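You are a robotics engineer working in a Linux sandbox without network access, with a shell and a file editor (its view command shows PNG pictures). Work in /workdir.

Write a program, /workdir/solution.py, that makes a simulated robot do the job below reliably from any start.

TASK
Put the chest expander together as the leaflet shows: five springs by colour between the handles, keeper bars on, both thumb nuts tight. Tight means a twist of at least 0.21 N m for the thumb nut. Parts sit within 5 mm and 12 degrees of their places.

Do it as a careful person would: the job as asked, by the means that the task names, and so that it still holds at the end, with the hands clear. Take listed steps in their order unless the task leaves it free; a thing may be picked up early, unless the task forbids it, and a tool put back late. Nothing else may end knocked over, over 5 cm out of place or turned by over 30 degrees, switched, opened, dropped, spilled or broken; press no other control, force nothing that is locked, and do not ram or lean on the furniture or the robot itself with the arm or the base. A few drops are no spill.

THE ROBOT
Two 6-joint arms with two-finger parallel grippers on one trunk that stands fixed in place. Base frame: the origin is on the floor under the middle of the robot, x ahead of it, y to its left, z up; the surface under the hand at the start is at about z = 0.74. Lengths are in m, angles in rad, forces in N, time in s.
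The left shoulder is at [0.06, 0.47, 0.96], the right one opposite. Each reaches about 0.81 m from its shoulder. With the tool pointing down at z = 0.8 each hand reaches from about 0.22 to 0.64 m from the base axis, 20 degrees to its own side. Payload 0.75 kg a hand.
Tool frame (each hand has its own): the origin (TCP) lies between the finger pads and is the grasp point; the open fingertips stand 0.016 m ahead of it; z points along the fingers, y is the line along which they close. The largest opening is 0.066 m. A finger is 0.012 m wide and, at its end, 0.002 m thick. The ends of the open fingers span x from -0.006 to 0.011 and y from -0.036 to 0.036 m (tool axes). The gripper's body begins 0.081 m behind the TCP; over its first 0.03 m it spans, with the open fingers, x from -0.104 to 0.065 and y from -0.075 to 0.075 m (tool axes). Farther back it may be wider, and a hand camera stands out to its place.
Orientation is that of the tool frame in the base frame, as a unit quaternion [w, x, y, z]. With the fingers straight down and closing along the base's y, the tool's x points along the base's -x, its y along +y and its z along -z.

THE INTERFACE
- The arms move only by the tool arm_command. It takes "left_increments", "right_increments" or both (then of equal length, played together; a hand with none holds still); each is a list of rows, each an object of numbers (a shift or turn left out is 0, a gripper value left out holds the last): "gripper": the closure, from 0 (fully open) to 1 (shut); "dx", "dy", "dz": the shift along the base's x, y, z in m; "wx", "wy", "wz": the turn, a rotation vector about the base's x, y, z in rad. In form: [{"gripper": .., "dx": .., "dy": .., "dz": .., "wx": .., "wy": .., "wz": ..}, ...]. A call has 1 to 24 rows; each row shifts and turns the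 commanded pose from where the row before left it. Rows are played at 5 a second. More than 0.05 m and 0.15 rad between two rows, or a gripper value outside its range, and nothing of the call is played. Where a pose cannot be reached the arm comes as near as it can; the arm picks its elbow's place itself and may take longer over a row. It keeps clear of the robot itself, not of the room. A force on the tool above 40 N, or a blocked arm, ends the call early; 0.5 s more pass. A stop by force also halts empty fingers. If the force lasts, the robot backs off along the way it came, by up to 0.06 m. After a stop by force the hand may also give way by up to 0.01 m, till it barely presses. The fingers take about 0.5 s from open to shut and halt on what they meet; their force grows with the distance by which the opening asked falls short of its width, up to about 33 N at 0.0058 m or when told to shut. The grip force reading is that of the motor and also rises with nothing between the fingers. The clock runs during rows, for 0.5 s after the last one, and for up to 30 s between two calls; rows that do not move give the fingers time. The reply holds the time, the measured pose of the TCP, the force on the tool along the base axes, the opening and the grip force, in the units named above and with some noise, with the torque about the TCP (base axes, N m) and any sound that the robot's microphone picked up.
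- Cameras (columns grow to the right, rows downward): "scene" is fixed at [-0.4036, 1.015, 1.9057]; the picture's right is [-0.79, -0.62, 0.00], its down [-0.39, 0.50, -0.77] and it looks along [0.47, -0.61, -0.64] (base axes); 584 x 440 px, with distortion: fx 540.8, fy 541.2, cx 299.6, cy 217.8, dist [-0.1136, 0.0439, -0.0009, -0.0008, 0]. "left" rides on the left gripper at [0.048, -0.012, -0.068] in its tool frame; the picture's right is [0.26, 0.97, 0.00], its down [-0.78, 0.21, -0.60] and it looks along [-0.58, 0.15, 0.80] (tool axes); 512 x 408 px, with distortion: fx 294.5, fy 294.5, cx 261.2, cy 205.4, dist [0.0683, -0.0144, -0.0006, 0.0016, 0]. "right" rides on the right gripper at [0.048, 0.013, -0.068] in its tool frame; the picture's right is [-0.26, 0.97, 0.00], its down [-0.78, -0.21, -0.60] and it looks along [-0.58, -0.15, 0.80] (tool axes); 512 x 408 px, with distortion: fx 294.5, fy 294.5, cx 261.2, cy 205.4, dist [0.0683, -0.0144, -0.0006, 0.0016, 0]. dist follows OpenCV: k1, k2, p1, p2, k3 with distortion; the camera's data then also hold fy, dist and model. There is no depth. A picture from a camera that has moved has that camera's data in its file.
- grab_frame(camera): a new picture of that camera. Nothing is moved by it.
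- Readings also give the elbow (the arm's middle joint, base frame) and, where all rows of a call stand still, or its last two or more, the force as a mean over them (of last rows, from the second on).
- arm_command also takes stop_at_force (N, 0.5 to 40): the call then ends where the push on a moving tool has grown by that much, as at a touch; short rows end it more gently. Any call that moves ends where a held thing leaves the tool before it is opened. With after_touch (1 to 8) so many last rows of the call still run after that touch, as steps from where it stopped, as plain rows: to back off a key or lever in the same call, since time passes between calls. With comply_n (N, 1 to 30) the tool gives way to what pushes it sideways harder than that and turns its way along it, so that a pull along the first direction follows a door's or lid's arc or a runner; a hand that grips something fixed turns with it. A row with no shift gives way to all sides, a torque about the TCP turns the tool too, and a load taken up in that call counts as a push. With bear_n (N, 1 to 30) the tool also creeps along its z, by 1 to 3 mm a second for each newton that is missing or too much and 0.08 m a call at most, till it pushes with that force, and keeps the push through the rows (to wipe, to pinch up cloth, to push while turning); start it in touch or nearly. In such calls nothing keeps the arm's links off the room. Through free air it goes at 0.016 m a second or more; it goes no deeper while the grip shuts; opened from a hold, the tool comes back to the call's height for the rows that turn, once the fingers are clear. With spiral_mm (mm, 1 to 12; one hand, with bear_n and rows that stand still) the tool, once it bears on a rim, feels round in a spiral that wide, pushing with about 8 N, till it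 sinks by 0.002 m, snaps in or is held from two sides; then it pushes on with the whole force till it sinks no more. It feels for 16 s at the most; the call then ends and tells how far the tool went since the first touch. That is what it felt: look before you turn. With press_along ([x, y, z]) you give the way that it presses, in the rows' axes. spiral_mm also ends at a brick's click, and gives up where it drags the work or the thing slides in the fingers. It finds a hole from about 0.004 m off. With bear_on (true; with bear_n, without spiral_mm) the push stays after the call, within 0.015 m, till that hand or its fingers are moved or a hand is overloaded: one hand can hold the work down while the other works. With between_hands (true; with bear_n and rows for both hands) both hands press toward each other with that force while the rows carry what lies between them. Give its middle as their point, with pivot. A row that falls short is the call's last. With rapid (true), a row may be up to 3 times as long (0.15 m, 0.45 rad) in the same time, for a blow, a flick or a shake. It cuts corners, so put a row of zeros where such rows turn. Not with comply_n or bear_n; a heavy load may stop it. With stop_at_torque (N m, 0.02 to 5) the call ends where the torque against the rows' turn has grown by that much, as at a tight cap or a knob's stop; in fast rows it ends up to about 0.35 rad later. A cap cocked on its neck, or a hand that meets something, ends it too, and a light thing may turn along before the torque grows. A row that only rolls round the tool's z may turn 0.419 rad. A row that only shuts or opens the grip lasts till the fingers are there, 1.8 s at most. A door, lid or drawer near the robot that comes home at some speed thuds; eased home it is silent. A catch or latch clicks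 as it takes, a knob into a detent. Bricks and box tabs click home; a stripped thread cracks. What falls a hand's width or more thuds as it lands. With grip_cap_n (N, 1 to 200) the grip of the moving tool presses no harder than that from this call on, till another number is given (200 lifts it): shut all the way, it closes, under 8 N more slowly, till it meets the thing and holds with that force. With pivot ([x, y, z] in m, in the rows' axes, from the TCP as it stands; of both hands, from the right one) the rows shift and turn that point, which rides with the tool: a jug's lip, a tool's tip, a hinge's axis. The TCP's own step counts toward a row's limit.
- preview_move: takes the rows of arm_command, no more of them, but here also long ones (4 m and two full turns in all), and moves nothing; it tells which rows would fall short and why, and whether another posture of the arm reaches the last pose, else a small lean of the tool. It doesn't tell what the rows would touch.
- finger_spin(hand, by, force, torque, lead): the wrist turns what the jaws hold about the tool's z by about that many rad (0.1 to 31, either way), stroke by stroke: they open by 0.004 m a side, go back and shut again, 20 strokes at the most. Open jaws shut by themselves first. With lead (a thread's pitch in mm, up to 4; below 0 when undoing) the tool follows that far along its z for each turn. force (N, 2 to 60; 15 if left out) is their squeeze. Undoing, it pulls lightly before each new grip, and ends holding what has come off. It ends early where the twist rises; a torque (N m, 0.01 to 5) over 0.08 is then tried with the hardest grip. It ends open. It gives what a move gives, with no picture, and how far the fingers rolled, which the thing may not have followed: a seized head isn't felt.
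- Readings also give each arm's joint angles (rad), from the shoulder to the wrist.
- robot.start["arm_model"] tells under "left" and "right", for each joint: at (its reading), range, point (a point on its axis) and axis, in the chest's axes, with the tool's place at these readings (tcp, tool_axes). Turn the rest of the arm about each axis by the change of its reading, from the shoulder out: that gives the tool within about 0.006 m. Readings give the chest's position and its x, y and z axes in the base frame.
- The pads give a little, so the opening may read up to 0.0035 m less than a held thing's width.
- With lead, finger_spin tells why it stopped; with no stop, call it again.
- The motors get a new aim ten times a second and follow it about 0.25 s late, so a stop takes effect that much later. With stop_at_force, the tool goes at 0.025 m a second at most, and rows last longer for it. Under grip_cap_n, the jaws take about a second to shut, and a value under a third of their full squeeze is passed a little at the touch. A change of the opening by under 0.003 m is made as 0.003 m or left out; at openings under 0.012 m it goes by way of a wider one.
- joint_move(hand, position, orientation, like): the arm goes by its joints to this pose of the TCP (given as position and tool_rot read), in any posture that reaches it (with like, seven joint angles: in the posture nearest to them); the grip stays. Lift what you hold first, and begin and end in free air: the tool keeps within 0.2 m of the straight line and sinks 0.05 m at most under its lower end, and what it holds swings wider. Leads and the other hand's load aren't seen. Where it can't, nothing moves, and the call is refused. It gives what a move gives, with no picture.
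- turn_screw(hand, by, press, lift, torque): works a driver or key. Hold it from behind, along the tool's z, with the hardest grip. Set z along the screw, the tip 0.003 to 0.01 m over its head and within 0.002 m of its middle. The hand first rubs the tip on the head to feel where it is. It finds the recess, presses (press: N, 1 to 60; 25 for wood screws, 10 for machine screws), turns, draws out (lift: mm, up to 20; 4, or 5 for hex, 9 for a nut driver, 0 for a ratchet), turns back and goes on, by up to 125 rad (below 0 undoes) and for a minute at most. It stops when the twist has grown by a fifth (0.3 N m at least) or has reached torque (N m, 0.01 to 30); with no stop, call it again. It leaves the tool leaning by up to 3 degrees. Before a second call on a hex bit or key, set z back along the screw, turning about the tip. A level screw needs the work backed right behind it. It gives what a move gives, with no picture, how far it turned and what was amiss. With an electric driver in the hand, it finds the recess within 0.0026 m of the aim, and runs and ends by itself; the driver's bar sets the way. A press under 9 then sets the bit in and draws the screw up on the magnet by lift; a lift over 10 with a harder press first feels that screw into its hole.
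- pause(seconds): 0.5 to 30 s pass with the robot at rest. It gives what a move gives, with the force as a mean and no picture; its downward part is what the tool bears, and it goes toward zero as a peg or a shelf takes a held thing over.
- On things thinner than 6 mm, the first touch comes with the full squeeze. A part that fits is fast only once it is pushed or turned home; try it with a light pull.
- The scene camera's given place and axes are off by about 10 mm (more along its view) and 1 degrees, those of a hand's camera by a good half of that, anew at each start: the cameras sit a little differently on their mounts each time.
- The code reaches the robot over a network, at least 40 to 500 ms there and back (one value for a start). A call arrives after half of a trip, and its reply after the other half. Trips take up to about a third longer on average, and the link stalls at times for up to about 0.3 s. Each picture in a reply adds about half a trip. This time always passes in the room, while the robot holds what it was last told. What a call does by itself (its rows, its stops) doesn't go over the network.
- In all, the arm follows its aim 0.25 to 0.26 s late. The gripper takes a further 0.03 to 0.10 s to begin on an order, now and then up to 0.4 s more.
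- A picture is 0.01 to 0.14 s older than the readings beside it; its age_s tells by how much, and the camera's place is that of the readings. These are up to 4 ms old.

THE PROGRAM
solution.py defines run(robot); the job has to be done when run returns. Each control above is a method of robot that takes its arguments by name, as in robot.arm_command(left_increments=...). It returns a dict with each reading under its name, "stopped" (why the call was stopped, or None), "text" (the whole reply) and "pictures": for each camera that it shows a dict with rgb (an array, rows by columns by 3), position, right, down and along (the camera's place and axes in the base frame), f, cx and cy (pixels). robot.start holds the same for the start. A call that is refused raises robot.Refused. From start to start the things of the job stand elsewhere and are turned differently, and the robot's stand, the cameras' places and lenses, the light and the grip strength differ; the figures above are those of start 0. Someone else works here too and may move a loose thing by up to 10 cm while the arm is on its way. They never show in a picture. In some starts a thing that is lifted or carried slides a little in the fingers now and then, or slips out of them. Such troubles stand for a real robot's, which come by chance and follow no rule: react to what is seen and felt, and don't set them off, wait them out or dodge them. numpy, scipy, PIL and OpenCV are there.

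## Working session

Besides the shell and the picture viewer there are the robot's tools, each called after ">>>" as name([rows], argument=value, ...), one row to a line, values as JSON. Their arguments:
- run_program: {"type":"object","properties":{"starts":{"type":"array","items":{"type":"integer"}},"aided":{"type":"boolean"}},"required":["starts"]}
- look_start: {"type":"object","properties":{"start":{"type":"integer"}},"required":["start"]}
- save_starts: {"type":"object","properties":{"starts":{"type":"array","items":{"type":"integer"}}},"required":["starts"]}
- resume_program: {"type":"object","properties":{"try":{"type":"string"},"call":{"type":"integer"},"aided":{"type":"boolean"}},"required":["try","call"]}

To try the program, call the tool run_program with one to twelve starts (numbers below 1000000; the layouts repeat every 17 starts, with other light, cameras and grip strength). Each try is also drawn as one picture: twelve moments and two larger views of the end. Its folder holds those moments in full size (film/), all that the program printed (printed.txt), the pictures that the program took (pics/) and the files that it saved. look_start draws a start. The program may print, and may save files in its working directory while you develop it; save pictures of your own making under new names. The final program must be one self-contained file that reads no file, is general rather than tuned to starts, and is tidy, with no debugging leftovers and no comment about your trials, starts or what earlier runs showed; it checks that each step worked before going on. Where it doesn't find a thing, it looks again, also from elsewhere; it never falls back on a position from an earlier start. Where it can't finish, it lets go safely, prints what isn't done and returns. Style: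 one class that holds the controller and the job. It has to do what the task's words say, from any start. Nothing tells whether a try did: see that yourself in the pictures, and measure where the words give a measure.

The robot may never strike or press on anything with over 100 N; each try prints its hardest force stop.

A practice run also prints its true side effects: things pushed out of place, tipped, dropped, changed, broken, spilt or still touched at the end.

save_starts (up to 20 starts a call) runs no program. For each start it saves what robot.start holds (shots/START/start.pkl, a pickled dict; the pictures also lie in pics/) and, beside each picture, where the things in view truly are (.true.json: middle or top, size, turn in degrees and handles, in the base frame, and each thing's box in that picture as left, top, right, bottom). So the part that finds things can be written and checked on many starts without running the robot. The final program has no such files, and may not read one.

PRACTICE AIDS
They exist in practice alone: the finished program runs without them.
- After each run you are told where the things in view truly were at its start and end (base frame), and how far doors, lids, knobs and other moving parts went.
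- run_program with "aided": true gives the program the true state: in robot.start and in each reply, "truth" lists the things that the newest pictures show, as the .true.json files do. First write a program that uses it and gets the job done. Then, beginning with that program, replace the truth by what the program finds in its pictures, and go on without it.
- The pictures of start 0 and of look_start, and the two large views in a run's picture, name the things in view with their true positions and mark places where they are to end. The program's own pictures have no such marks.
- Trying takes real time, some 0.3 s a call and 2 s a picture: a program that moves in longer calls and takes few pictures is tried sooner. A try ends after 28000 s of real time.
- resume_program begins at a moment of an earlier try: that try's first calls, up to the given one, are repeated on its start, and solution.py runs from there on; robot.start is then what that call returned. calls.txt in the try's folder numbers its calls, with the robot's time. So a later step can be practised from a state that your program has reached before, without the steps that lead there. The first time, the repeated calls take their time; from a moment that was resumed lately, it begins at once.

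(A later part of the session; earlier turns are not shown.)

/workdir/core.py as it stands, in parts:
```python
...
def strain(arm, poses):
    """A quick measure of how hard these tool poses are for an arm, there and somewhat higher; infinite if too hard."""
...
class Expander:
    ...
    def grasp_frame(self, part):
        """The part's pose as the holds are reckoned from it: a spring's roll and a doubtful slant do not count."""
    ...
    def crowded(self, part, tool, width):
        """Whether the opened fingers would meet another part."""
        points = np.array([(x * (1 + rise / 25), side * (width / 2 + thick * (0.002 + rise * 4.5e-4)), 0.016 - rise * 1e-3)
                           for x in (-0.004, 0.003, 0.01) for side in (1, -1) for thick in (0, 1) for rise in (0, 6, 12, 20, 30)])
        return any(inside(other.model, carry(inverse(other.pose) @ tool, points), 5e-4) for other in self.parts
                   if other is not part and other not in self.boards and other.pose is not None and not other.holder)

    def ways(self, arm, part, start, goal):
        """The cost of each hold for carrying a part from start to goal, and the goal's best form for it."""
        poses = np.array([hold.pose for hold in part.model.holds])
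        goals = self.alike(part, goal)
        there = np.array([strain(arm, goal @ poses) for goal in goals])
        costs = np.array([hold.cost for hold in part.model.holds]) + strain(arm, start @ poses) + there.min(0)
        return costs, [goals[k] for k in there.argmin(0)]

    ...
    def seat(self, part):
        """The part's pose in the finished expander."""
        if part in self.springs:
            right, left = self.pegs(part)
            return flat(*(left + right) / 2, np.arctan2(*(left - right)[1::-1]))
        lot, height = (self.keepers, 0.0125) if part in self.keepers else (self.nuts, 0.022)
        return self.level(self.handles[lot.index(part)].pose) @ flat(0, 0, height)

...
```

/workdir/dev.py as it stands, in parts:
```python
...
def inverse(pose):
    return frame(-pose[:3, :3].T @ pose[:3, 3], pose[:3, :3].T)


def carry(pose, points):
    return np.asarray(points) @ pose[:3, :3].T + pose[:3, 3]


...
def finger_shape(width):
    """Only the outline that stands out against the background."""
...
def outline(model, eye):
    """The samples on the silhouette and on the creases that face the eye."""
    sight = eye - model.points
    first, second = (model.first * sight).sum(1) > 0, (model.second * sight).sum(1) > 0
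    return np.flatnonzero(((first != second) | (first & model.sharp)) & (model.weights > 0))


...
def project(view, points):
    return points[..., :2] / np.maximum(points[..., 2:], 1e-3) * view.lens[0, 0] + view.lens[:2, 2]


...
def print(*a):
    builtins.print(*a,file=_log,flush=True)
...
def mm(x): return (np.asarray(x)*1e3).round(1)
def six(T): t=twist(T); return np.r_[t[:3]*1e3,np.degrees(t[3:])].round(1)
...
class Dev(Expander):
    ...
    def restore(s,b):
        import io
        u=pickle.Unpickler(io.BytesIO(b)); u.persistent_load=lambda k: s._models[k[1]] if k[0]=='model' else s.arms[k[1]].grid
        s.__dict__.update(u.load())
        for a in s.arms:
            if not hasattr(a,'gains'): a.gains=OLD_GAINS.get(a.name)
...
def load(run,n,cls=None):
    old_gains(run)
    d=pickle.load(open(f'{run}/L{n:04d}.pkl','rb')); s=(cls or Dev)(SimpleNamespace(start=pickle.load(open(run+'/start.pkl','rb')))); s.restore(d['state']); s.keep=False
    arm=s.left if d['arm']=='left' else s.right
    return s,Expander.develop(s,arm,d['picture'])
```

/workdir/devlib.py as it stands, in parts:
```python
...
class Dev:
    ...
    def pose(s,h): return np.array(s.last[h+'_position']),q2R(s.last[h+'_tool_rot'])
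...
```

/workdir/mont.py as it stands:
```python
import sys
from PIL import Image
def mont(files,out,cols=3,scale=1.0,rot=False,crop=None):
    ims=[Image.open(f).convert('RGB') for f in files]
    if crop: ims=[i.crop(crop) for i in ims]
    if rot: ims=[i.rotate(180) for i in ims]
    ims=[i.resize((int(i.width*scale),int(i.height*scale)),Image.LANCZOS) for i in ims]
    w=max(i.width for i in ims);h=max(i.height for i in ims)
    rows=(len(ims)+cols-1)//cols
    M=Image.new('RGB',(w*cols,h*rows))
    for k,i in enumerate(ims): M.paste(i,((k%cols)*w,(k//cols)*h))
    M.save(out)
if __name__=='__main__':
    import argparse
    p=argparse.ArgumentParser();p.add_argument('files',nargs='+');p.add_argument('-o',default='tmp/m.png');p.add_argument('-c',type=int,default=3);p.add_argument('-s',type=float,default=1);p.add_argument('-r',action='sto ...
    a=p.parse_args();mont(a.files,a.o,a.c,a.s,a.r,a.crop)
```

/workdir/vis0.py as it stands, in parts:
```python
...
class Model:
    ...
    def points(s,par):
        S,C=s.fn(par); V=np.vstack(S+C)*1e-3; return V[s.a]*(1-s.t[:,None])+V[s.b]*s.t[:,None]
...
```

```bash
cd /workdir; sed -n 474,490p runs/027_start206/log.txt | cut -c1-170; cat t11.py | head -20; python3 t11.py runs/027_start206 1176 1184; echo; sed -n 380,575p runs/027_start210/log.txt | cut -c1-150 | grep -v "^MARK\|^STEP"
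```

```text
   L1169 r ok *ha93/0/1 *ha75/0/1 *th70/0/1
1169 square thumb nut -0.5 3.0 2.2 3.9
MARK 1169 1169 t 1627.8
STEP t 1628 wall 2702
Next: putting on the right thumb nut
   L1172 r ok *th90/0/0
   L1175 r ok *th87/0/2
1180 gripped thumb nut 25.3 [-0.5  0.7 -0.1 -0.6 -0.   0. ]
  STOP 1182 stopped in row 5 (right hand): the held thing left the tool; the commanded pose is now the measured one
  SOUND 1182 ['heard: thud, thud']
Trouble: stopped in row 5 (right hand): the held thing left the tool; the commanded pose is now the measured one
MARK 1182 1182 t 1646.6
STEP t 1647 wall 2712
   L1188 r FAIL da97/0/2 *th--
   L1190 r FAIL da98/0/2 *th--
   L1193 r FAIL da80/0/3 *th--
   L1196 l FAIL pa100/0/0 *th--
import pickle,numpy as np,sys
from dev import *
run=sys.argv[1]; a,b=map(int,sys.argv[2:4])
d=pickle.load(open(run+'/M_end.pkl','rb')); s=Dev(SimpleNamespace(start=d['start'])); s.restore(d['state'])
m=pickle.load(open(run+'/moves.pkl','rb'))
import builtins
def pos(arm,q):
    arm.joints=q; T=s.tool(arm); return np.r_[T[:3,3]*1e3,np.degrees(yaw_of(T))].round(0).astype(int)
for r in m:
    if 'call' in r and a<=r['call']<=b:
        o=[]
        for arm in s.arms:
            e=r[arm.name]; o+= [pos(arm,e['q']),np.rint((e['aim']-e['q'])*1e3).astype(int),np.rint(e['F']).astype(int)]
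        builtins.print(r['call'],r['control'][:3],'S' if r['stopped'] else ' ',*o)
builtins.print([mm(a.bias) for a in s.arms],[mm(a.band) for a in s.arms])
1176 arm   [398 220 863  91] [ -4 -23  -8  -1   6  -1] [ 3 -2 -2] [ 369 -540  778  179] [ -1 -32   2  16  -1 -14] [ 1 -2  3]
1177 arm   [398 220 863  91] [ -4 -23  -8  -1   6  -1] [ 3 -2 -2] [ 368 -541  778  179] [ -6 -38  -6  10   1  -8] [-3  1 -1]
1178 arm   [398 220 863  91] [ -4 -23  -8  -1   6  -1] [ 2 -2 -2] [ 369 -543  763  178] [-10 -28   6  17  -2 -16] [3 0 4]
1179 arm   [398 220 863  91] [ -4 -23  -8  -1   6  -1] [ 3 -3 -3] [ 367 -542  759  178] [ -5 -28  -7  20   0 -21] [-4  2  4]
1180 arm   [398 220 863  91] [ -4 -21  -8  -1   6  -1] [ 3 -2 -2] [ 368 -541  759  178] [ -5 -28  -5  11  -1 -12] [-5  2  3]
1181 arm   [398 220 863  91] [ -4 -21  -8  -1   6  -1] [ 4 -1 -1] [ 368 -542  794  178] [ -5 -48 -12  19  -2 -18] [ 0 -1 -7]
1182 arm S [398 220 863  91] [ -4 -21  -8  -1   3  -1] [-2  1 -2] [ 367 -540  839  178] [  0 -12  -6   0  -6   0] [1 1 0]
1183 arm   [397 220 863  91] [ -4 -21  -8   0   1  -1] [-3  2  0] [ 367 -541  839  178] [  0 -12  -6   1  -6  -2] [1 1 0]
1184 arm   [397 220 863  91] [ -4 -21  -8   0   1  -1] [-2  1 -1] [ 354 -445 1004 -180] [  8 -18 -21   1   1  -1] [ 1 -1 -5]
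[array([  0.8,   2.8, -33.8,  -4.7,  12.1,  -3.3]), array([ -6.4, -12.4, -11.1,   1.4,   1.1,  -7.6])] [array([ 4.3, 16. , 14.7,  1.6,  3.1,  4.2]), array([7.1, 8.1, 7.5, 1.5, 1.7, 4.4])]

Next: tightening the left thumb nut
   L896 r ok *ha92/0/1
   L899 r ok *ha95/0/1
904 gripped handle 24.9 [ 0.7  0.1  1.1  0.2  0.4 -0.1]
   L910 l ok ha72/0/1 *ha86/0/1 *th83/0/2
   L914 l ok *ha76/0/2 *th87/1/2
917 take thumb nut 1.2 [ 2.7 -0.6 20.4] [451.  158.5 739.6   0.1  -0.1 -90.8] t 1302 wall 1771
920 drawn thumb nut [452.1 -86.1 738.9  -1.6   1.5  89.9] [[ 4.5 -0.3 -0.5]] [-2.3, 1.1, -0.9] [3.1, -2.8, 1.1]
921 drawn thumb nut [451.5 -88.9 738.7  -2.8   2.7  89.7] [[ 3.1 -1.4 -0.5]] [-4.7, -0.9, 0.7] [-3.9, 3.1, -0.2]
   L923 r ok *ha93/0/1
   L925 l ok *ha80/0/1 *th90/0/1
925 skew thumb nut 1.3 0.7 [ 2.2 -0.  19.8]
957 tightened thumb nut 0.0908304663788764 [ 0.03  0.04  0.06  0.07  0.02  0.06  0.04  0.09  0.02  0.05  0.07  0.1   0.03  0.1   0.    0.02  0.02 -0.0
   L968 l ok *ha68/0/1 *ha93/0/1 *th84/0/1
   L973 r ok *ha97/0/2 *ha76/0/1 *th75/2/2
Trouble: it is not on its stud
Next: putting on the left thumb nut
   L976 l ok ha86/0/1 *th82/2/2
Trouble: it has been moved
   L979 l ok pa100/0/0 ha74/0/1 *th84/n/0
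Next: running down the left thumb nut
   L983 r ok *ha97/0/1
   L986 r ok *ha97/0/1
991 gripped handle 24.9 [ 0.   0.   0.1  0.1  0.1 -0. ]
   L997 l ok ha75/0/1 *ha81/0/2 *th94/1/2
   L1001 l ok *ha73/0/3 *th87/1/3
1003 take thumb nut 0.9 [ 3.6 -0.8 21.2] [451.9 157.6 739.1   0.4   0.2 -91.6] t 1428 wall 2038
  STOP 1005 stopped in row 3 (left hand): the torque grew by the amount asked; the commanded pose is now the measured one
1005 stroke thumb nut [ 0. -0.  0.] [[2.2 3.8 0.2]] 2.347 0.0255 -0.11
   L1017 l ok *ha72/0/1 *ha94/0/1 *th84/0/1
   L1022 r ok *ha96/0/1 *ha75/0/1 *th74/2/2
1022 square thumb nut -5.5 5.5 -0.4 3.2
Next: tightening the left thumb nut
   L1028 r ok *ha97/0/1
   L1031 r ok *ha97/0/2
1037 gripped handle 24.9 [-0.3  0.7 -0.4 -0.6 -0.4 -0.1]
   L1043 l ok *ha82/0/2 *th85/0/4
   L1047 l ok *ha73/0/2 *th79/0/1
1049 take thumb nut 0.7 [ 2.8  0.3 18.4] [451.7 158.7 738.9   0.3   0.2 -91.8] t 1504 wall 2189
1052 drawn thumb nut [446.4 -82.6 738.6  -0.7   0.8  89.6] [[-0.4 -5.6 -2.9]] [2.5, 4.5, 0.6] [-2.2, -0.5, -0.4]
1053 drawn thumb nut [444.4 -82.7 737.1  -1.8   1.4  89.6] [[-0.4 -5.6 -2.9]] [8.2, 7.9, 0.2] [-2.9, -0.3, -0.4]
   L1055 r ok *ha92/0/2
   L1057 l ok *ha85/2/3 *th94/0/4
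1057 skew thumb nut 3.3 2.8 [-8.9 -0.2 17.6]
   L1060 r ok *ha93/0/0
   L1062 l ok *ha86/2/3 *th94/0/4
1062 skew thumb nut 3.4 2.6 [-8.8 -0.2 17.5]
   L1065 r ok *ha93/0/0
   L1067 l ok *ha85/2/3 *th93/0/4
1067 skew thumb nut 4.0 2.3 [-8.9 -0.2 17.6]
   L1070 r ok *ha93/0/1
   L1072 l ok *ha86/2/3 *th95/0/4
1072 skew thumb nut 2.9 -0.7 [-8.9 -0.2 17.6]
   L1075 r ok *ha92/0/1
   L1077 l ok *ha86/2/3 *th95/0/4
1077 skew thumb nut 2.5 -2.7 [-8.8 -0.2 17.6]
  STOP 1080 stopped in row 3 (left hand): the held thing left the tool; the commanded pose is now the measured one
1080 tightened thumb nut 0.0908304663788764 [ 0.19 -0.06] 0.06303434081512535 2.396 0.0
   L1092 l ok *ha67/0/1 *ha93/3/2 *th84/3/2
   L1097 r ok *ha91/0/2 *ha75/0/1 *th70/0/1
1097 square thumb nut -1.3 2.0 -1.9 2.4
Trouble: it does not get tight
Next: running down the left thumb nut
   L1103 r ok *ha97/0/1
   L1106 r ok *ha97/0/1
1111 gripped handle 24.9 [-0.4 -0.3  0.9 -0.  -0.   0.3]
   L1117 l ok *ha83/0/2 *th90/0/3
   L1121 l ok *ha72/0/3 *th86/1/3
1123 take thumb nut 1.0 [ 4.  -0.4 20.7] [441.4 165.2 739.4   0.3   0.1 -91.1] t 1610 wall 2443
  STOP 1125 stopped in row 3 (left hand): the torque grew by the amount asked; the commanded pose is now the measured one
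1125 stroke thumb nut [-0.  0. -0.] [[ 2.3  5.7 -0.2]] 2.374 0.0252 -0.23
   L1137 l ok *ha63/0/1 *ha94/0/1 *th82/0/1
   L1142 r ok *ha97/0/1 *ha76/0/1 *th76/0/0
1142 square thumb nut -0.6 4.0 -0.1 3.0
Next: tightening the left thumb nut
   L1148 r ok *ha97/0/0
   L1151 r ok *ha97/0/1
1158 gripped handle 24.9 [-0.2  0.4  0.8 -0.1 -0.   0.2]
   L1164 l ok *ha82/0/2 *th87/0/3
   L1168 l ok *ha67/0/3 *th86/1/2
1171 take thumb nut 1.1 [ 3.5 -1.  21. ] [440.5 165.7 739.7   0.3   0.1 -91. ] t 1687 wall 2554
1174 drawn thumb nut [440.1 -80.6 738.7  -1.1   1.   89.3] [[5.  2.  0.6]] [-1.1, 0.0, -0.2] [-3.7, 3.8, -0.5]
1175 drawn thumb nut [439.7 -82.7 737.9  -2.    1.8  89.1] [[5.1 0.8 0.6]] [-2.3, 0.8, 0.0] [-4.5, 2.7, -0.6]
   L1177 r ok *ha94/0/1
   L1179 l ok *ha82/0/1 *th90/0/1
1179 skew thumb nut 1.2 0.4 [ 4.3  0.  20.8]
1200 tightened thumb nut 0.0908304663788764 [ 0.04  0.01 -0.01  0.03  0.05  0.07  0.08  0.15  0.12  0.16  0.27  0.22  0.29  0.26  0.36  0.3   0.28  0.
   L1211 l ok *ha67/0/1 *ha94/0/2 *th86/0/1
1216 rejected thumb nut True 2 2.4 0.68 0.68
   L1216 r ok *ha91/0/1 *ha76/0/1 *th--
1216 square thumb nut -0.3 4.4 2.5 4.4
Next: putting on the right thumb nut
   L1219 r ok *th89/0/0
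   L1222 r ok *th90/0/2
1227 gripped thumb nut 26.7 [-1.  -0.5 -1.   0.2 -0.1 -0.1]
   L1234 r ok *ha84/0/2 *th79/0/2
1234 held thumb nut 26.7 [ 0.2  0.4 -0.3 -0.1  1.4  0.1]
1234 over thumb nut [ 0.9 -0.8 32.6] [ 0.2  0.4 -0.3 -0.1  1.4  0.1]
   L1238 r ok *ha86/0/1 *th92/0/0
1238 held thumb nut 26.7 [ 0.2  0.3 -0.3 -0.1  1.5  0.1]
1238 hover thumb nut [-0.7 -0.1 14.3] [ 0.2  0.3 -0.3 -0.1  1.5  0.1]
1241 lowered thumb nut [ 1.5  1.1 14. ] [-11.0, -11.6, 7.0]
1244 lowered thumb nut [ 2.1  1.5 13.7] [-4.5, -3.6, 4.6]
1247 lowered thumb nut [ 0.8  0.8 13. ] [8.2, 8.7, 4.9]
1251 lowered thumb nut [ 2.1  1.4 13.5] [-9.8, -9.5, 5.6]
1254 lowered thumb nut [ 1.5  0.8 13. ] [-0.6, 0.0, 7.1]
1257 lowered thumb nut [ 0.7  1.4 13.2] [-1.3, -0.9, 5.6]
1262 lowered thumb nut [ 0.3  0.  12.3] [-10.1, -11.4, 6.9]
1267 lowered thumb nut [ 1.  -0.9 12.8] [-4.0, -3.2, 5.8]
   L1273 r ok *ha85/0/2 *th94/0/3
1273 held thumb nut 25.2 [-0.9  0.3 -0.2  0.3  4.1  0.1]
1273 down thumb nut [ 0.4  1.  16.3] [-0.9  0.3 -0.2  0.3  4.1  0.1]
   L1276 r ok *ha83/0/1 *th94/0/1
1276 held thumb nut 25.2 [-0.9  0.3 -0.3  0.5  4.3  0.1]
1276 over thumb nut [-0.2  0.2 24.1] [-0.9  0.3 -0.3  0.5  4.3  0.1]
   L1281 r ok *ha86/0/1 *th94/0/1
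1281 held thumb nut 25.2 [-0.9  0.4 -0.3  0.7  4.5  0.1]
1281 hover thumb nut [-0.3  0.1 13.9] [-0.9  0.4 -0.3  0.7  4.5  0.1]
1282 lowered thumb nut [ 0.  -0.1 12.8] [9.4, 9.3, -1.1]
1284 lowered thumb nut [ 1.6  1.5 12.9] [-3.3, -3.9, 7.9]
1286 lowered thumb nut [ 1.1  1.  12.9] [-3.3, -3.9, 7.1]
1290 lowered thumb nut [-0.2  1.3 13.1] [-5.9, -7.0, 8.4]
1293 lowered thumb nut [-0.8 -0.7  8.8] [-9.0, -9.1, 5.2]
1294 lowered thumb nut [-1.  -1.   7.8] [-10.2, -11.0, 7.9]
   L1296 r ok *ha88/0/1 *th94/0/1
1296 held thumb nut 25.2 [-1.1  0.5 -0.4  1.1  5.3  0. ]
1296 down thumb nut [-1.1 -1.1  8.6] [-1.1  0.5 -0.4  1.1  5.3  0. ]
   L1301 r ok *ha77/0/3 *th88/0/2
1301 started thumb nut [   1.3    0.3    8.2    2.1    3.5 -149.2]
Next: running down the right thumb nut
   L1306 l ok *ha95/0/2 th87/0/2
   L1309 l ok *ha95/0/2
1315 gripped handle 24.9 [ 1.2  0.2  1.3  0.2  0.4 -0.1]
   L1332 r ok *ha91/0/1 *th86/0/3
   L1336 r ok *ha75/0/3 *th87/1/2
1343 take thumb nut 6.2 [ 4.3  0.  15.5] [441.1 -81.1 740.2   0.1  -0.1  88.5] t 1916 wall 2998
Trouble: the fingers do not get to it
Next: running down the right thumb nut
   L1352 l ok *ha95/0/0 th86/0/1
   L1355 l ok *ha96/0/2
1363 gripped handle 24.9 [ 0.1 -0.5  1.1  0.1 -0.  -0.1]
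   L1370 r ok *ha85/0/1 ha76/0/1 th85/0/1 *th83/0/3
   L1374 r ok *ha82/0/1 *th82/1/3
1381 take thumb nut 5.9 [-1.9 -2.5 21.3] [441.6 -81.6 740.5   0.5  -0.   88.7] t 1961 wall 3127
Trouble: the fingers do not get to it
   L1392 r ok da97/0/2 ha85/0/5 *th79/n/0
Next: turning up the right thumb nut
   L1395 r ok ha82/0/1 *th88/2/2
Trouble: it has been moved
Next: turning up the right thumb nut
   L1398 r ok ha78/0/2 *th97/2/2
Trouble: it has been moved
Next: turning up the right thumb nut
   L1401 r ok ha84/0/1 *th95/0/1
   L1404 r ok ha74/0/1 *th79/0/2
1410 gripped thumb nut 25.5 [ 1.4  0.2  0.1 -0.3  0.4 -0.1]
   L1418 r FAIL *th--
1418 held thumb nut 25.2 [-1.4  0.  -0.1  0.  -0.4  0. ]
  STOP 1422 stopped in row 1 (right hand): the force on the tool passed its limit at 43 N (the readings are from after the stop); the commanded pose i
Trouble: stopped in row 1 (right hand): the force on the tool passed its limit at 43 N (the readings are from after the stop); the commanded pose is n
   L1427 r ok *th92/3/6
1427 held thumb nut 25.2 [-10.4   0.5  -3.2  -0.3  43.2  -0.3]
  STOP 1430 stopped in row 2 (right hand): the force on the tool passed its limit at 41 N (the readings are from after the stop); the commanded pose i
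Trouble: stopped in row 2 (right hand): the force on the tool passed its limit at 41 N (the readings are from after the stop); the commanded pose is n
   L1434 r ok *th80/3/4
1434 held thumb nut 25.2 [-16.8   0.4  11.1  -0.2  78.6  -0.3]
  STOP 1435 stopped in row 8 (right hand): the force on the tool passed its limit at 42 N (the readings are from after the stop); the commanded pose i
Trouble: stopped in row 8 (right hand): the force on the tool passed its limit at 42 N (the readings are from after the stop); the commanded pose is n
```

```bash
cd /workdir; python3 t11.py runs/027_start210 1333 1344 | cut -c1-200; python3 t11.py runs/027_start210 1371 1382 | cut -c1-200; python3 mont.py runs/027_start210/L{1301,1336,1370,1374,1392,1395,1398,1404}.jpg -c 4 -s 0.8
```

```text
1333 arm   [445 247 765 179] [  0 -21  -3   1  -3   4] [ 1  0 -2] [442 -76 793 -92] [-21 -37   7   4  -8 -27] [-11 -11   2]
1334 arm   [445 247 765 179] [  0 -21  -3   1  -3   4] [ 1  1 -1] [442 -76 788  31] [-23 -37 -13  10  25 -35] [ 9 10 -1]
1335 pau   [445 247 765 179] [  0 -21  -3   1  -3   4] [ 2  0 -1] [442 -76 787  32] [-23 -37 -14  10  27 -28] [ 9  8 -3]
1337 arm   [445 247 765 179] [  0 -21  -3   1  -3   4] [ 0  0 -2] [440 -83 793  32] [-26 -43 -20   6  28 -14] [ 5  5 -4]
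1338 arm   [445 247 765 179] [  0 -21  -3   1  -3   4] [ 1  1 -2] [440 -83 788  32] [-26 -28 -17  11  28 -17] [6 6 0]
1339 arm   [445 247 765 179] [  0 -21  -3   1  -3   4] [ 0  0 -2] [439 -85 787  32] [-26 -42 -21  13  21 -27] [-1  0 -3]
1340 arm   [445 247 765 179] [  0 -21  -3   1  -3   4] [ 0  0 -3] [439 -83 787  31] [-26 -42 -25   7  29 -28] [ 4  4 -4]
1341 arm   [445 247 765 179] [  0 -21  -3   1  -3   4] [ 0  0 -3] [440 -84 789  32] [-26 -42 -24  10  24 -28] [-3 -2 -3]
1342 arm   [445 247 765 179] [  0 -21  -3   1  -3   4] [ 0  0 -2] [440 -82 789  32] [-26 -42 -12   8  23 -26] [ 9 11 -3]
1343 arm   [445 247 765 179] [  0 -21  -3   1  -3   4] [ 0  0 -3] [439 -83 785  32] [-26 -48  -5   4  16 -22] [12 12 -4]
1344 arm   [445 247 765 179] [  1 -23  -3  -1  -3   6] [-2  1 -4] [439 -83 785  32] [-26 -48  -5   4  16 -22] [ 9 10 -3]
[array([ -3.7, -10.6,  -5.1,  -2.6,  -3.4,   5. ]), array([  3. , -15.2, -14.5,   8.6,   1.8,  -0.8])] [array([ 5.1, 12.3,  8.4,  3.2,  2.5,  2.8]), array([ 6.1, 20.8, 12.6,  1.9,  2.1,  4.8])]
1371 arm   [445 246 764 179] [ -3 -17 -11   4  -1   0] [1 0 1] [443 -81 792 -92] [-27 -31  -3   0  -5 -22] [-10  -9   3]
1372 arm   [445 246 764 179] [ -3 -16 -11   4  -1   0] [0 0 1] [446 -80 789  31] [-27 -33 -10   7  20 -26] [4 5 0]
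1373 pau   [445 245 764 179] [ -3 -16 -11   4   1   0] [0 0 0] [445 -81 788  31] [-27 -33 -12   7  21 -26] [5 6 0]
1375 arm   [445 245 764 179] [ -3 -16 -11   4   1   0] [0 0 1] [441 -84 784  31] [-23 -40 -18   9  26 -24] [ 4  5 -3]
1376 arm   [445 245 764 179] [ -3 -16 -11   4   1   0] [ 0  0 -1] [442 -83 790  31] [-23 -47 -12   9  23 -25] [12 12 -5]
1377 arm   [445 245 764 179] [ -3 -16 -11   4   1   0] [-1  0  1] [441 -84 787  31] [-23 -39 -17  10  29 -24] [ 7  7 -3]
1378 arm   [445 245 764 179] [ -3 -16 -11   4   1   0] [-1  0  0] [441 -83 790  31] [-23 -48 -11  11  23 -19] [12 11 -5]
1379 arm   [445 245 764 179] [ -3 -16 -11   4   1   0] [0 0 0] [439 -84 787  31] [-23 -39 -23   8  35 -20] [10 11 -3]
1380 arm   [445 245 764 179] [ -3 -16 -11   4   1   0] [0 0 0] [442 -84 790  31] [-23 -47 -14  10  25 -22] [11 11 -4]
1381 arm   [445 245 764 179] [ -3 -16 -11   4   1   0] [1 0 0] [445 -83 790  31] [-23 -39  -5  12  17 -22] [ 7  7 -1]
1382 arm   [445 245 764 179] [ -3 -17 -10   4  -4   0] [-2  1  0] [444 -83 788  31] [-23 -39 -11  12  23 -22] [8 6 0]
[array([ -3.7, -10.6,  -5.1,  -2.6,  -3.4,   5. ]), array([  3. , -15.2, -14.5,   8.6,   1.8,  -0.8])] [array([ 5.1, 12.3,  8.4,  3.2,  2.5,  2.8]), array([ 6.1, 20.8, 12.6,  1.9,  2.1,  4.8])]
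```

View /workdir/tmp/m.png

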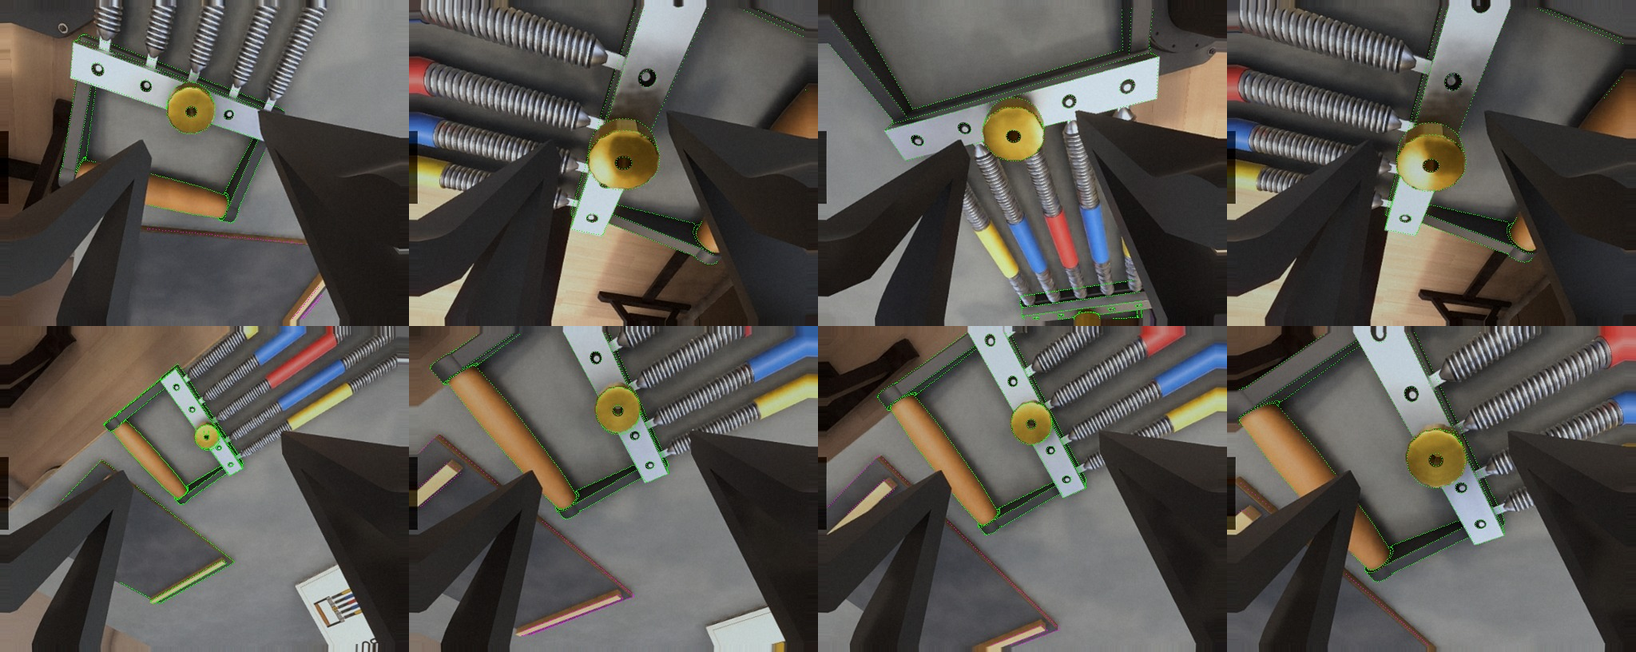

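```bash
cd /workdir; cat > t31.py <<'E'
import pickle,sys,numpy as np
np.set_printoptions(linewidth=200)
for run in sys.argv[1:]:
    m=[r for r in pickle.load(open(run+'/moves.pkl','rb')) if 'call' in r]
    print(run,'resets',[r['call'] for r in m if r['control']=='joint_move'])
    for k in range(0,len(m),len(m)//9):
        seg=m[k:k+len(m)//9]
        print('  ',seg[0]['call'],*[np.rint(np.median([r[a]['aim']-r[a]['q'] for r in seg],0)*1e3).astype(int) for a in ('left','right')])
E
python3 t31.py runs/027_start210 runs/027_start217 runs/027_start220
```

```text
runs/027_start210 resets [2, 4, 889, 1024, 1099, 1144]
   1 [ -2 -11  -9   2  -4  -2] [ -1 -11  -9   0  -2  -2]
   167 [ -4 -12 -10   0  -5  -1] [ -1 -15 -19   2   3   3]
   326 [ -2 -10  -8   5  -4  -7] [ -1  -9 -20   2   4  -2]
   492 [ -2 -11  -6   5  -4  -6] [ -2 -20 -16  -2   2   4]
   655 [ -2 -24  -6   0  -4  -2] [  0 -16 -16   0   3   2]
   817 [ -3 -24  -6   0  -1  -3] [ -4 -16 -17   0   7  -1]
   967 [ -1 -19  -7   0  -1   0] [-10 -29 -11  -4   9  -2]
   1132 [ -1 -18  -3   5  -6   2] [-22 -31 -12  -5  10 -11]
   1284 [ -3 -18  -5   3  -3   5] [-23 -36 -13   3  19 -15]
runs/027_start217 resets [2, 4, 897, 1154]
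   1 [ -1 -13 -12   2  -2   3] [  0 -11 -11   0   2   0]
   146 [ -4 -14 -10   4  -1  -2] [  2 -21 -14  -3   3   0]
   281 [  0 -13 -10   0   3   3] [  4 -21  -9  -1  -2   4]
   423 [  0 -16 -10   0   3   5] [  4 -29  -2   1  -5   3]
   569 [ -3 -28  -2   3  -3  -2] [  3 -27  -4  -1   0   1]
   705 [ -2 -23   0   2  -2   0] [  1 -24  -4  -1   0   1]
   836 [  0 -23  -2   0  -2  -2] [  0 -21 -13   0   6   4]
   967 [ -1 -18 -10   2   2   1] [  0 -27 -12   1   3   5]
   1098 [ -3 -24  -7   2  -4   2] [  0 -23  -9   0   0   4]
   1226 [ -9 -27  -8   6   5  -8] [ -5 -33  -1   4  -1  -3]
runs/027_start220 resets [2, 4, 770, 1111]
   1 [  1 -16  -6   0  -2  -2] [ -1 -14 -13   0   0   0]
   138 [  1 -15  -9   0   1   1] [ -1 -23 -12   4   2  -2]
   268 [  1 -13  -4   3  -1  -4] [ -2 -16  -9   4   0  -1]
   406 [  1 -16  -4   3  -1  -3] [  0 -25  -8   2   1   4]
   545 [  1 -21  -2   2  -4  -1] [  0 -31   1   2  -5   6]
   680 [  1 -20  -4   0  -5  -1] [ -5 -26  -6   1   3   1]
   808 [ -4 -15 -10   6   2  -8] [ -5 -26 -16   1  11   2]
   931 [ -2 -10 -10   7   2  -8] [ -5 -19 -29   2  14   2]
   1056 [ -7 -19  -4   0  -2  -2] [  0 -22 -11   0  -1   1]
   1178 [-16 -19 -14   5   5 -12] [ -5 -30  -8   3   0   2]
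```

```bash
cd /workdir; sed -n 36,232p runs/027_start212/log.txt | cut -c1-130 | grep -v "^MARK\|^STEP\| held " | sed -n '1,22p;95,150p'
```

```text
106 laid handle [ 0.6 -0.2  3.8  0.2 -0.1  0. ] [3.5, -4.7, -3.2]
   L112 l ok *ha92/0/1 ha77/0/2
112 lies handle [ 0.7  0.1 -0.1 -0.  -0.   0.2]
Next: the second handle
   L118 r FAIL *ha-- ha85/0/3
Trouble: it is not where it was
   L121 r ok da82/0/2 *ha83/3/4
Next: the second handle
   L124 r ok *ha91/0/4
   L127 r ok *ha87/0/2 ha100/0/1
134 gripped handle 0.0 [-1.4 -1.  -1.7  0.4 -0.1 -0. ]
Trouble: the fingers missed it
   L141 r ok da82/0/2 *ha88/n/0
Next: the second handle
   L145 r ok *ha89/0/4
   L148 r ok *ha90/0/1 ha99/0/2
154 gripped handle 0.0 [-0.8  0.3 -0.3  0.  -0.9 -0.1]
Trouble: the fingers missed it
Next: the second handle
   L160 r ok *ha90/0/2
   L163 r ok *ha89/0/2 ha100/0/1
170 gripped handle 23.2 [-0.8  0.4  0.  -0.3 -0.7  0.2]
423 gripped red spring 0.0 [-2.7 -0.3 -5.3  0.4 -0.3  0.2]
Trouble: the fingers missed it
Next: spring 3 (red spring)
   L429 r ok *re89/0/3 bl85/0/2 ye84/0/1 ke99/0/2
   L432 r ok *re88/0/1 bl84/0/1 ye89/0/1 ke99/0/1
438 gripped red spring 12.2 [ 0.6 -0.4  0.7  0.5  0.5  0.2]
   L447 r ok da85/0/2 *re84/n/0 bl87/1/3 bl94/1/3 ye88/1/3 ye90/1/3
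Next: spring 3 (red spring)
   L450 r ok *re89/0/1 bl89/0/1 ye90/0/1 ye74/0/1 ke100/1/2
   L453 r ok *re88/0/1 bl88/0/1 ye88/0/1 ke100/0/1
461 gripped red spring 11.4 [ 0.   0.2 -0.5 -0.3  0.1 -0.1]
   L469 r FAIL da89/0/1 *re-- bl84/1/1 bl95/0/1 ye90/0/1 ye96/0/0 ke98/0/1
   L471 r ok da91/0/2 *re82/n/0 bl85/0/2 bl95/0/1 ye92/0/1 ye97/0/1 ke99/0/1
Next: spring 3 (red spring)
   L474 r ok *re88/0/2 bl87/0/1 ye89/0/1 ye84/0/1 ke100/0/1
   L477 r ok *re85/0/2 bl90/0/1 ye91/0/1 ke100/0/1
484 gripped red spring 0.0 [-2.2  0.3 -5.2 -0.6  0.2 -0.2]
Trouble: the fingers missed it
Next: spring 3 (red spring)
   L490 r ok *re90/0/2 bl91/0/1 ye92/0/1 ye82/0/1 ke100/0/1
   L493 r ok *re88/0/2 bl87/0/1 ye95/0/1 ke100/0/0
502 gripped red spring 0.0 [-2.9  1.  -5.2 -0.4 -0.2 -0. ]
Trouble: the fingers missed it
   L508 r ok da90/0/1 *re84/n/0 bl86/1/1 bl95/0/1 ye89/0/0 ye94/0/0 ke98/0/1
Next: spring 3 (red spring)
   L511 r ok *re79/0/1 bl82/0/1 ye87/0/1 ye76/0/1 ke100/0/1
   L514 r ok *re81/0/2 bl84/0/1 ye86/0/0 ke100/0/1
519 gripped red spring 12.2 [-0.6 -0.5 -0.   0.2 -0.1 -0.1]
   L527 r ok da87/0/1 *re75/3/5 bl84/0/1 bl97/0/0 ye87/0/0 ye94/0/1 ke99/0/0
Next: spring 3 (red spring)
530 rejected red spring True 3 6.2 0.66 0.96
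   L530 r FAIL *re-- bl90/0/2 ye93/0/0 ye93/0/1 ke98/0/1
Trouble: it is not where it was
533 rejected red spring True 3 8.2 0.82 0.96
   L533 r FAIL da89/0/1 *re-- bl88/0/1 bl99/0/1 ye89/0/0 ye85/0/0
   L535 r ok da86/0/1 *re88/n/0 bl88/0/1 bl98/0/1 ye86/0/0 ye86/0/0
Next: spring 3 (red spring)
Trouble: it is out of reach
   L538 r ok da89/0/1 *re84/n/0 bl86/0/1 bl96/0/0 ye88/0/0 ye95/0/0 ke97/0/1
Next: spring 3 (red spring)
Trouble: it is out of reach
Next: spring 3 (red spring)
Trouble: it is out of reach
Not done: spring 3 (red spring), spring 2 (blue spring), spring 4 (blue spring), spring 1 (yellow spring), spring 5 (yellow spring
```

```bash
cd /workdir; cat > t32.py <<'E'
import sys,glob
from dev import *
import dev
dev.print=lambda *a: None
run=sys.argv[1]; ims=[]
for n in map(int,sys.argv[2:]):
    s,v=load(run,n); arm=v.arm
    f=SimpleNamespace(name="fingers", model=finger_shape(arm.width), pose=np.eye(4), holder=arm, at=None)
    im=cv2.resize(np.clip(v.image*1.5,0,255).astype(np.uint8),None,fx=1.5,fy=1.5,interpolation=cv2.INTER_CUBIC)
    T=inverse(arm.mount); ch=outline(f.model,inverse(T)[:3,3])
    for u in project(v,carry(T,f.model.points[ch])):
        cv2.circle(im,(int((u[0]+.5)*1.5),int((u[1]+.5)*1.5)),1,(255,0,0),-1)
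    ims.append(im)
    s0=Dev(SimpleNamespace(start=pickle.load(open(run+'/start.pkl','rb')))); a0=s0.left if arm.name=='left' else s0.right
    builtins.print(n,arm.name,round(arm.width,4),six(inverse(a0.mount)@arm.mount),mm(np.sqrt(np.diag(s.doubt)[arm.at_mount])),mm(arm.offsets))
cv2.imwrite('tmp/m.png',np.vstack([np.hstack(ims[i:i+2]) for i in range(0,len(ims),2)])[...,::-1])
E
head -36 runs/027_start212/log.txt | grep " r " | cut -c1-120; OMP_NUM_THREADS=1 python3 t32.py runs/027_start212 $(grep -m1 -o "L[0-9]* r" runs/027_start212/log.txt | tr -dc 0-9) 127 148 477; python3 t11.py runs/027_start212 128 135;  python3 t11.py runs/027_start212 478 485
```

```text
   L25 r ok *da82/n/0
   L28 r ok *da79/0/2 *re83/n/0 *bl79/n/0 *bl83/n/0 *ye84/n/0 *ye84/n/0
   L31 r ok *da81/0/3 *re83/0/1 *bl82/0/1 *bl91/0/1 *ye91/0/1 *ye83/0/0
   L34 r ok *da93/0/3 *re84/0/1 *bl88/0/1 *bl85/0/1 *ye89/0/1 *ye87/0/1
   L37 r ok *da88/0/4 *ha-- *ha-- *re80/1/2 *bl88/1/3 *bl80/1/2 *ye86/1/2 *ye87/1/2
   L41 r ok *da82/0/3 *ha-- *ha88/0/1 *re-- *bl-- *bl81/1/2 *ye76/1/2 *ye73/1/1
   L44 r ok *da84/0/2 *ha92/0/3
   L76 r ok *da82/0/3 *ha90/0/3
25 right 0.0661 [ 1.3  4.6  3.1  0.5 -0.1  0.1] [0.3 0.3 0.3 3.  2.8 2. ] [0. 0. 0. 0. 0. 0.]
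127 right 0.0661 [ 1.6  3.3  3.6 -0.4 -0.4  0.1] [0.2 0.2 0.3 1.3 1.9 1.8] [  5.9 -21.9  26.6 -29.1 -35.6 -48.3]
148 right 0.0661 [ 1.6  3.3  3.8 -0.4 -0.4  0.1] [0.2 0.2 0.3 1.1 1.8 1.8] [  5.9 -25.7  20.2 -25.6 -23.8 -43.1]
477 right 0.0657 [ 0.2  3.4  4.6 -0.5 -0.2 -0.1] [0.2 0.2 0.2 0.8 1.5 1.7] [  7.7 -10.6  14.7 -25.  -35.4 -46.1]
128 arm   [410 250 871  90] [ -2 -17  -7   7  -4  -5] [ 2 -2 -2] [378 -70 784 -90] [-5 -7 -2  0 -8 -8] [-2 -2  4]
129 arm   [410 250 871  90] [ -2 -17  -7   7  -4  -5] [ 3 -1 -2] [375 -69 778 -90] [  1  -8 -10   0  -4   1] [-6 -7  2]
130 arm   [410 250 871  90] [ -2 -17  -7   7  -4  -5] [ 2 -1 -2] [377 -69 764 -90] [ 6 -9  1 -1 -5  7] [1 0 4]
131 arm   [410 250 871  90] [ -2 -17  -7   7  -4  -5] [ 2 -1 -3] [376 -70 758 -90] [ -1 -11 -11   6  -1   2] [-6 -8  3]
132 arm   [410 250 871  90] [ -2 -17  -7   7  -4  -5] [ 2 -1 -2] [376 -70 758 -90] [  0 -40  -7  -1  -4   4] [ 0  1 -5]
133 arm   [410 250 871  90] [ -2 -17  -7   7  -4  -5] [ 2 -1 -2] [377 -69 760 -90] [  0 -38  -8   0   1   0] [ 5  5 -4]
134 arm   [410 250 871  90] [ -2 -17  -7   7  -4  -5] [ 2 -1 -2] [377 -68 762 -90] [  0 -33  -9   0   3   0] [ 4  4 -4]
135 arm   [410 250 871  90] [ -2 -17  -7   7  -4  -5] [ 2 -2 -1] [377 -69 762 -90] [  0 -33  -9   0  -4   0] [ 0  2 -3]
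[array([-0.8, -2.4, -9.5,  4.1, -8.7, -1.5]), array([ 1.8, -5.4, -9.2,  3.7, -1.8,  2.2])] [array([ 4.9, 13.3,  6.6,  3.3,  1.7,  4.7]), array([ 6. , 10.8,  7.1,  2.5,  2.7,  4.4])]
478 arm   [413 248 857  90] [  1  -7 -10   4  -1  -5] [1 0 0] [ 471 -353  794 -175] [-10  -6  -6   3   1  -7] [-1  1  3]
479 arm   [413 248 857  90] [  1  -7 -10   4  -1  -5] [1 0 0] [ 472 -352  791 -175] [ -4  -3 -14   2   1  -1] [-5 -1  3]
480 arm   [413 248 857  90] [  1  -7 -10   4  -1  -5] [1 0 0] [ 473 -352  776 -175] [ -4  -5 -18   6  -1  -1] [-9 -2  4]
481 arm   [413 248 857  90] [  1  -7 -10   4  -1  -5] [0 0 0] [ 474 -353  773 -175] [  0  -3 -12   0   6   0] [-2  0  6]
482 arm   [413 248 857  90] [  1  -7 -10   4  -1  -5] [0 0 0] [ 471 -353  773 -175] [ -3 -16 -12   5   3 -11] [-5 -1  0]
483 arm   [413 248 857  90] [  1  -7 -10   4  -1  -5] [0 0 0] [ 471 -352  774 -175] [ -3 -16 -10   2  -5  -5] [-5 -1  2]
484 arm   [413 248 857  90] [  1  -7 -10   4  -1  -5] [0 0 0] [ 474 -352  778 -175] [-2 -9 -5  1 -7 -4] [-6  0  6]
485 arm   [413 248 857  90] [  1  -7 -10   4  -1  -5] [0 0 0] [ 475 -352  777 -175] [ -2 -11  -5   1  -1  -4] [-4 -1  4]
[array([-0.8, -2.4, -9.5,  4.1, -8.7, -1.5]), array([ 1.8, -5.4, -9.2,  3.7, -1.8,  2.2])] [array([ 4.9, 13.3,  6.6,  3.3,  1.7,  4.7]), array([ 6. , 10.8,  7.1,  2.5,  2.7,  4.4])]
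```

View /workdir/tmp/m.png

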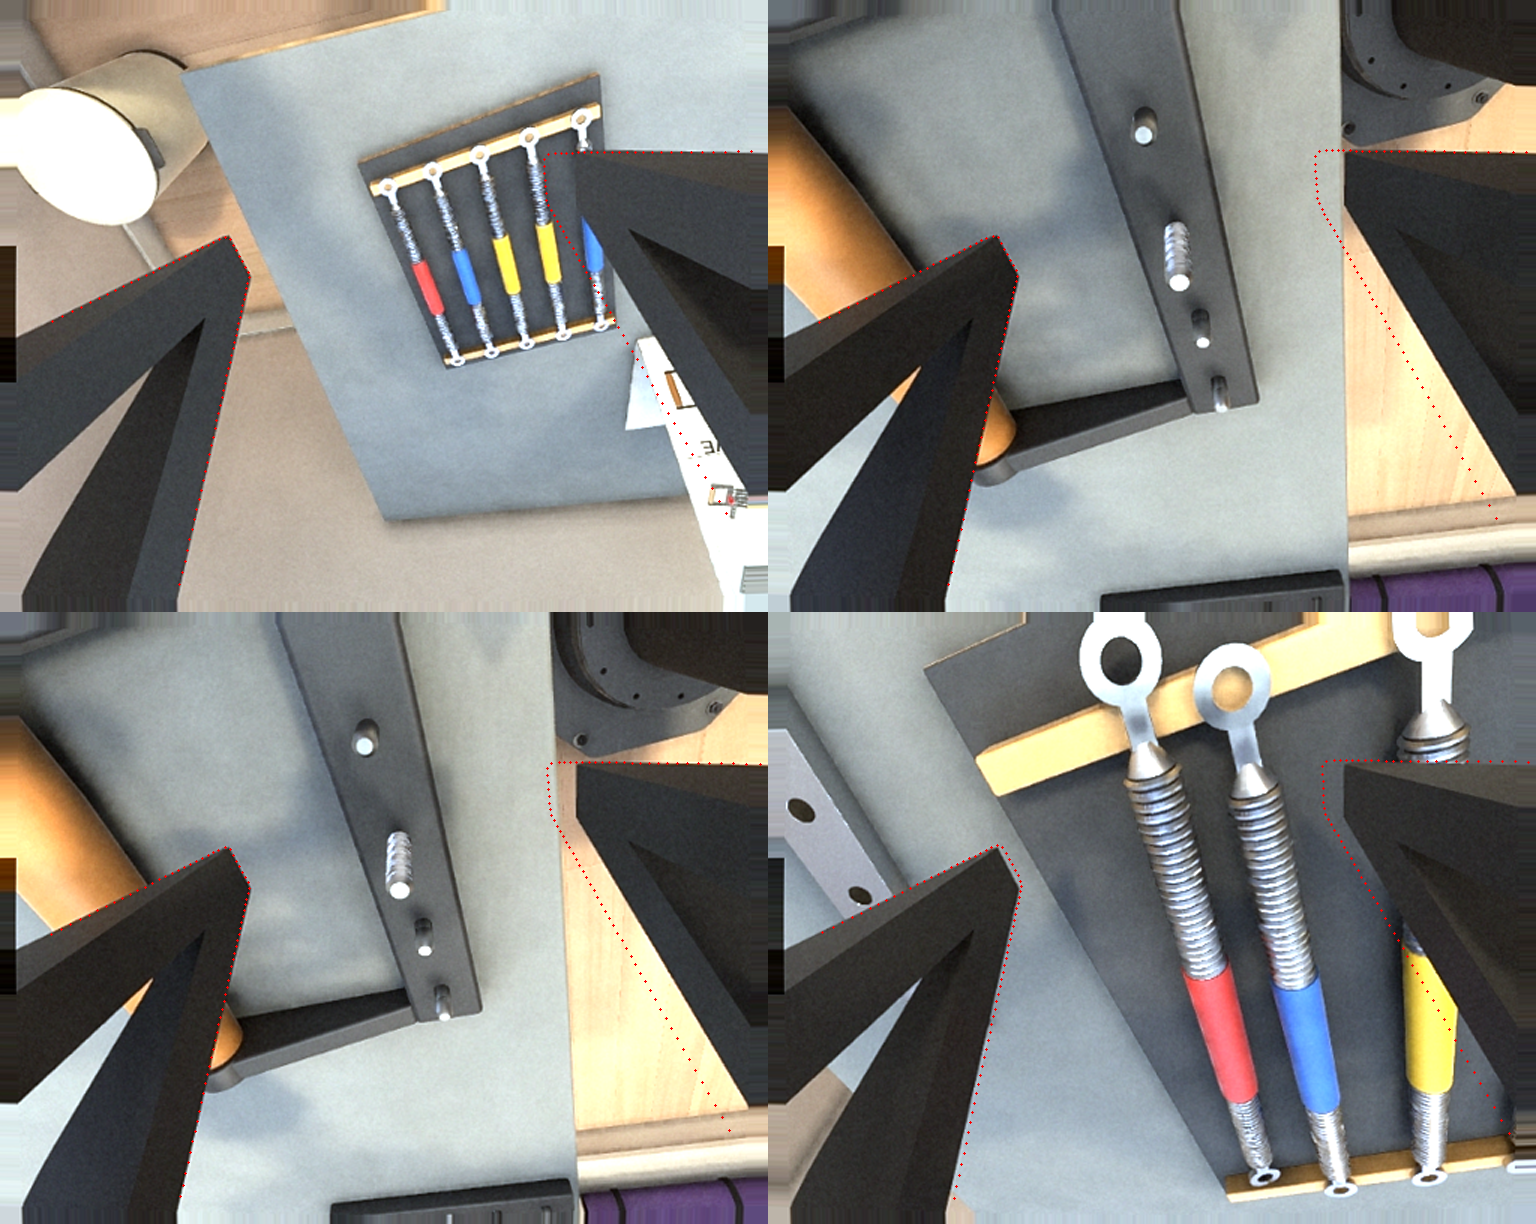

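```bash
cd /workdir; sed -n 205,256p runs/027_start214/log.txt | cut -c1-150 | grep -v "^MARK\|^STEP\| held "; cat > t33.py <<'E'
from t25 import *
run=sys.argv[1]
d=pickle.load(open(run+'/M_end.pkl','rb')); s=Dev(SimpleNamespace(start=d['start'])); s.restore(d['state']); s.reply=d['start']
p=s.springs[int(sys.argv[2])]; builtins.print(six(p.pose))
st=s.grasp_frame(p)
for arm in s.arms:
    c,g=s.ways(arm,p,st,s.seat(p))
    for cost,h,e in zip(c,p.model.holds,g):
        if h.tilt in(0,0.45): builtins.print(arm.name,mm(h.pose[0,3]),h.tilt,round(cost,2),round(float(strain(arm,st@h.pose)),2),(inverse(s.seat(p))@e@h.pose)[0,3]<0,s.crowded(p,st@h.pose,h.width+0.008))
E
OMP_NUM_THREADS=1 python3 t33.py runs/027_start214 4;  python3 mont.py $(ls runs/027_start214/L*.jpg | awk -F'L0' '$2+0>=485' | head -12) -c 4 -s 0.75
```

```text
472 sits yellow spring [  0.2  -0.    0.1  -0.4   1.9 179.9] True 0.5
Next: spring 5 (yellow spring)
   L476 r ok *ye87/0/1 ke100/0/1
   L479 r ok *ye91/0/2
486 gripped yellow spring 13.0 [-1.8 -0.  -1.7  0.1  0.1  0.1]
   L494 r FAIL *ha73/1/3 bl96/0/2 bl86/1/4 *ye--
496 rejected red spring False 2 1.6 0.74 0.88
496 rejected yellow spring True 2 3.9 0.71 0.88
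   L496 l FAIL *ha-- *ha81/2/3 bl80/1/3 bl78/1/2 ye87/0/3 *ye--
496 over yellow spring [ -0.6 -13.1  29.1   1.8 -13.1  31.5] [ 1.8 -0.1  1.7 -0.2 -0.1  0.1]
Trouble: a yellow spring cannot be made out
   L505 r ok da94/0/1 *ye88/n/0
   L509 l ok pa100/0/0 ha83/0/3 ha85/0/3 *re87/2/2 bl81/0/3 ye91/1/3
Next: the second handle
   L514 r ok *ha94/0/4 re96/0/1 bl95/0/2 ye83/1/3
   L517 r ok *ha97/0/2 ye94/0/1
522 gripped handle 24.8 [-1.6  0.1 -0.3  0.4 -0.4 -0. ]
   L528 r ok *ha93/0/1
   L531 l ok *ha67/0/1 *ha86/1/2
537 laid handle [-0.5  0.   3.1  0.4 -0.7 -0.1] [-1.7, 0.5, -4.5]
543 rejected blue spring False 2 2.0 0.86 0.16
   L543 r ok *ha92/0/1 ye86/0/1
543 lies handle [-0.9  0.8 -0.1 -0.  -0.1 -0.1]
Next: spring 3 (red spring)
546 rejected red spring True 2 3.8 0.71 0.77
   L546 r FAIL ha81/0/1 *re--
Trouble: it is not where it was
   L551 l ok pa100/0/1 ha85/0/1 *re86/2/4
554 rejected blue spring True 2 3.8 0.72 0.83
   L554 l FAIL re73/0/1 *bl--
   L556 l ok re76/0/2 *bl73/n/0
   L559 l ok pa100/0/0 ha75/0/1 ha87/0/1 re87/0/0 bl90/0/1 *bl72/2/4
   L562 l ok *ye93/2/4
Next: spring 5 (yellow spring)
Trouble: it is out of reach
   L565 r ok da83/0/1 ha97/1/2 *ye91/n/0
[ 511.9 -217.3  757.5   -0.     0.8   24.8]
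left 86.0 0 inf inf False False
left 93.4 0.45 inf inf False False
left -86.0 0 inf inf False False
left -93.4 0.45 inf inf False False
right 86.0 0 inf inf False False
right 93.4 0.45 inf inf True False
right -86.0 0 inf 0.0 True False
right -93.4 0.45 0.7 0.0 True False
```

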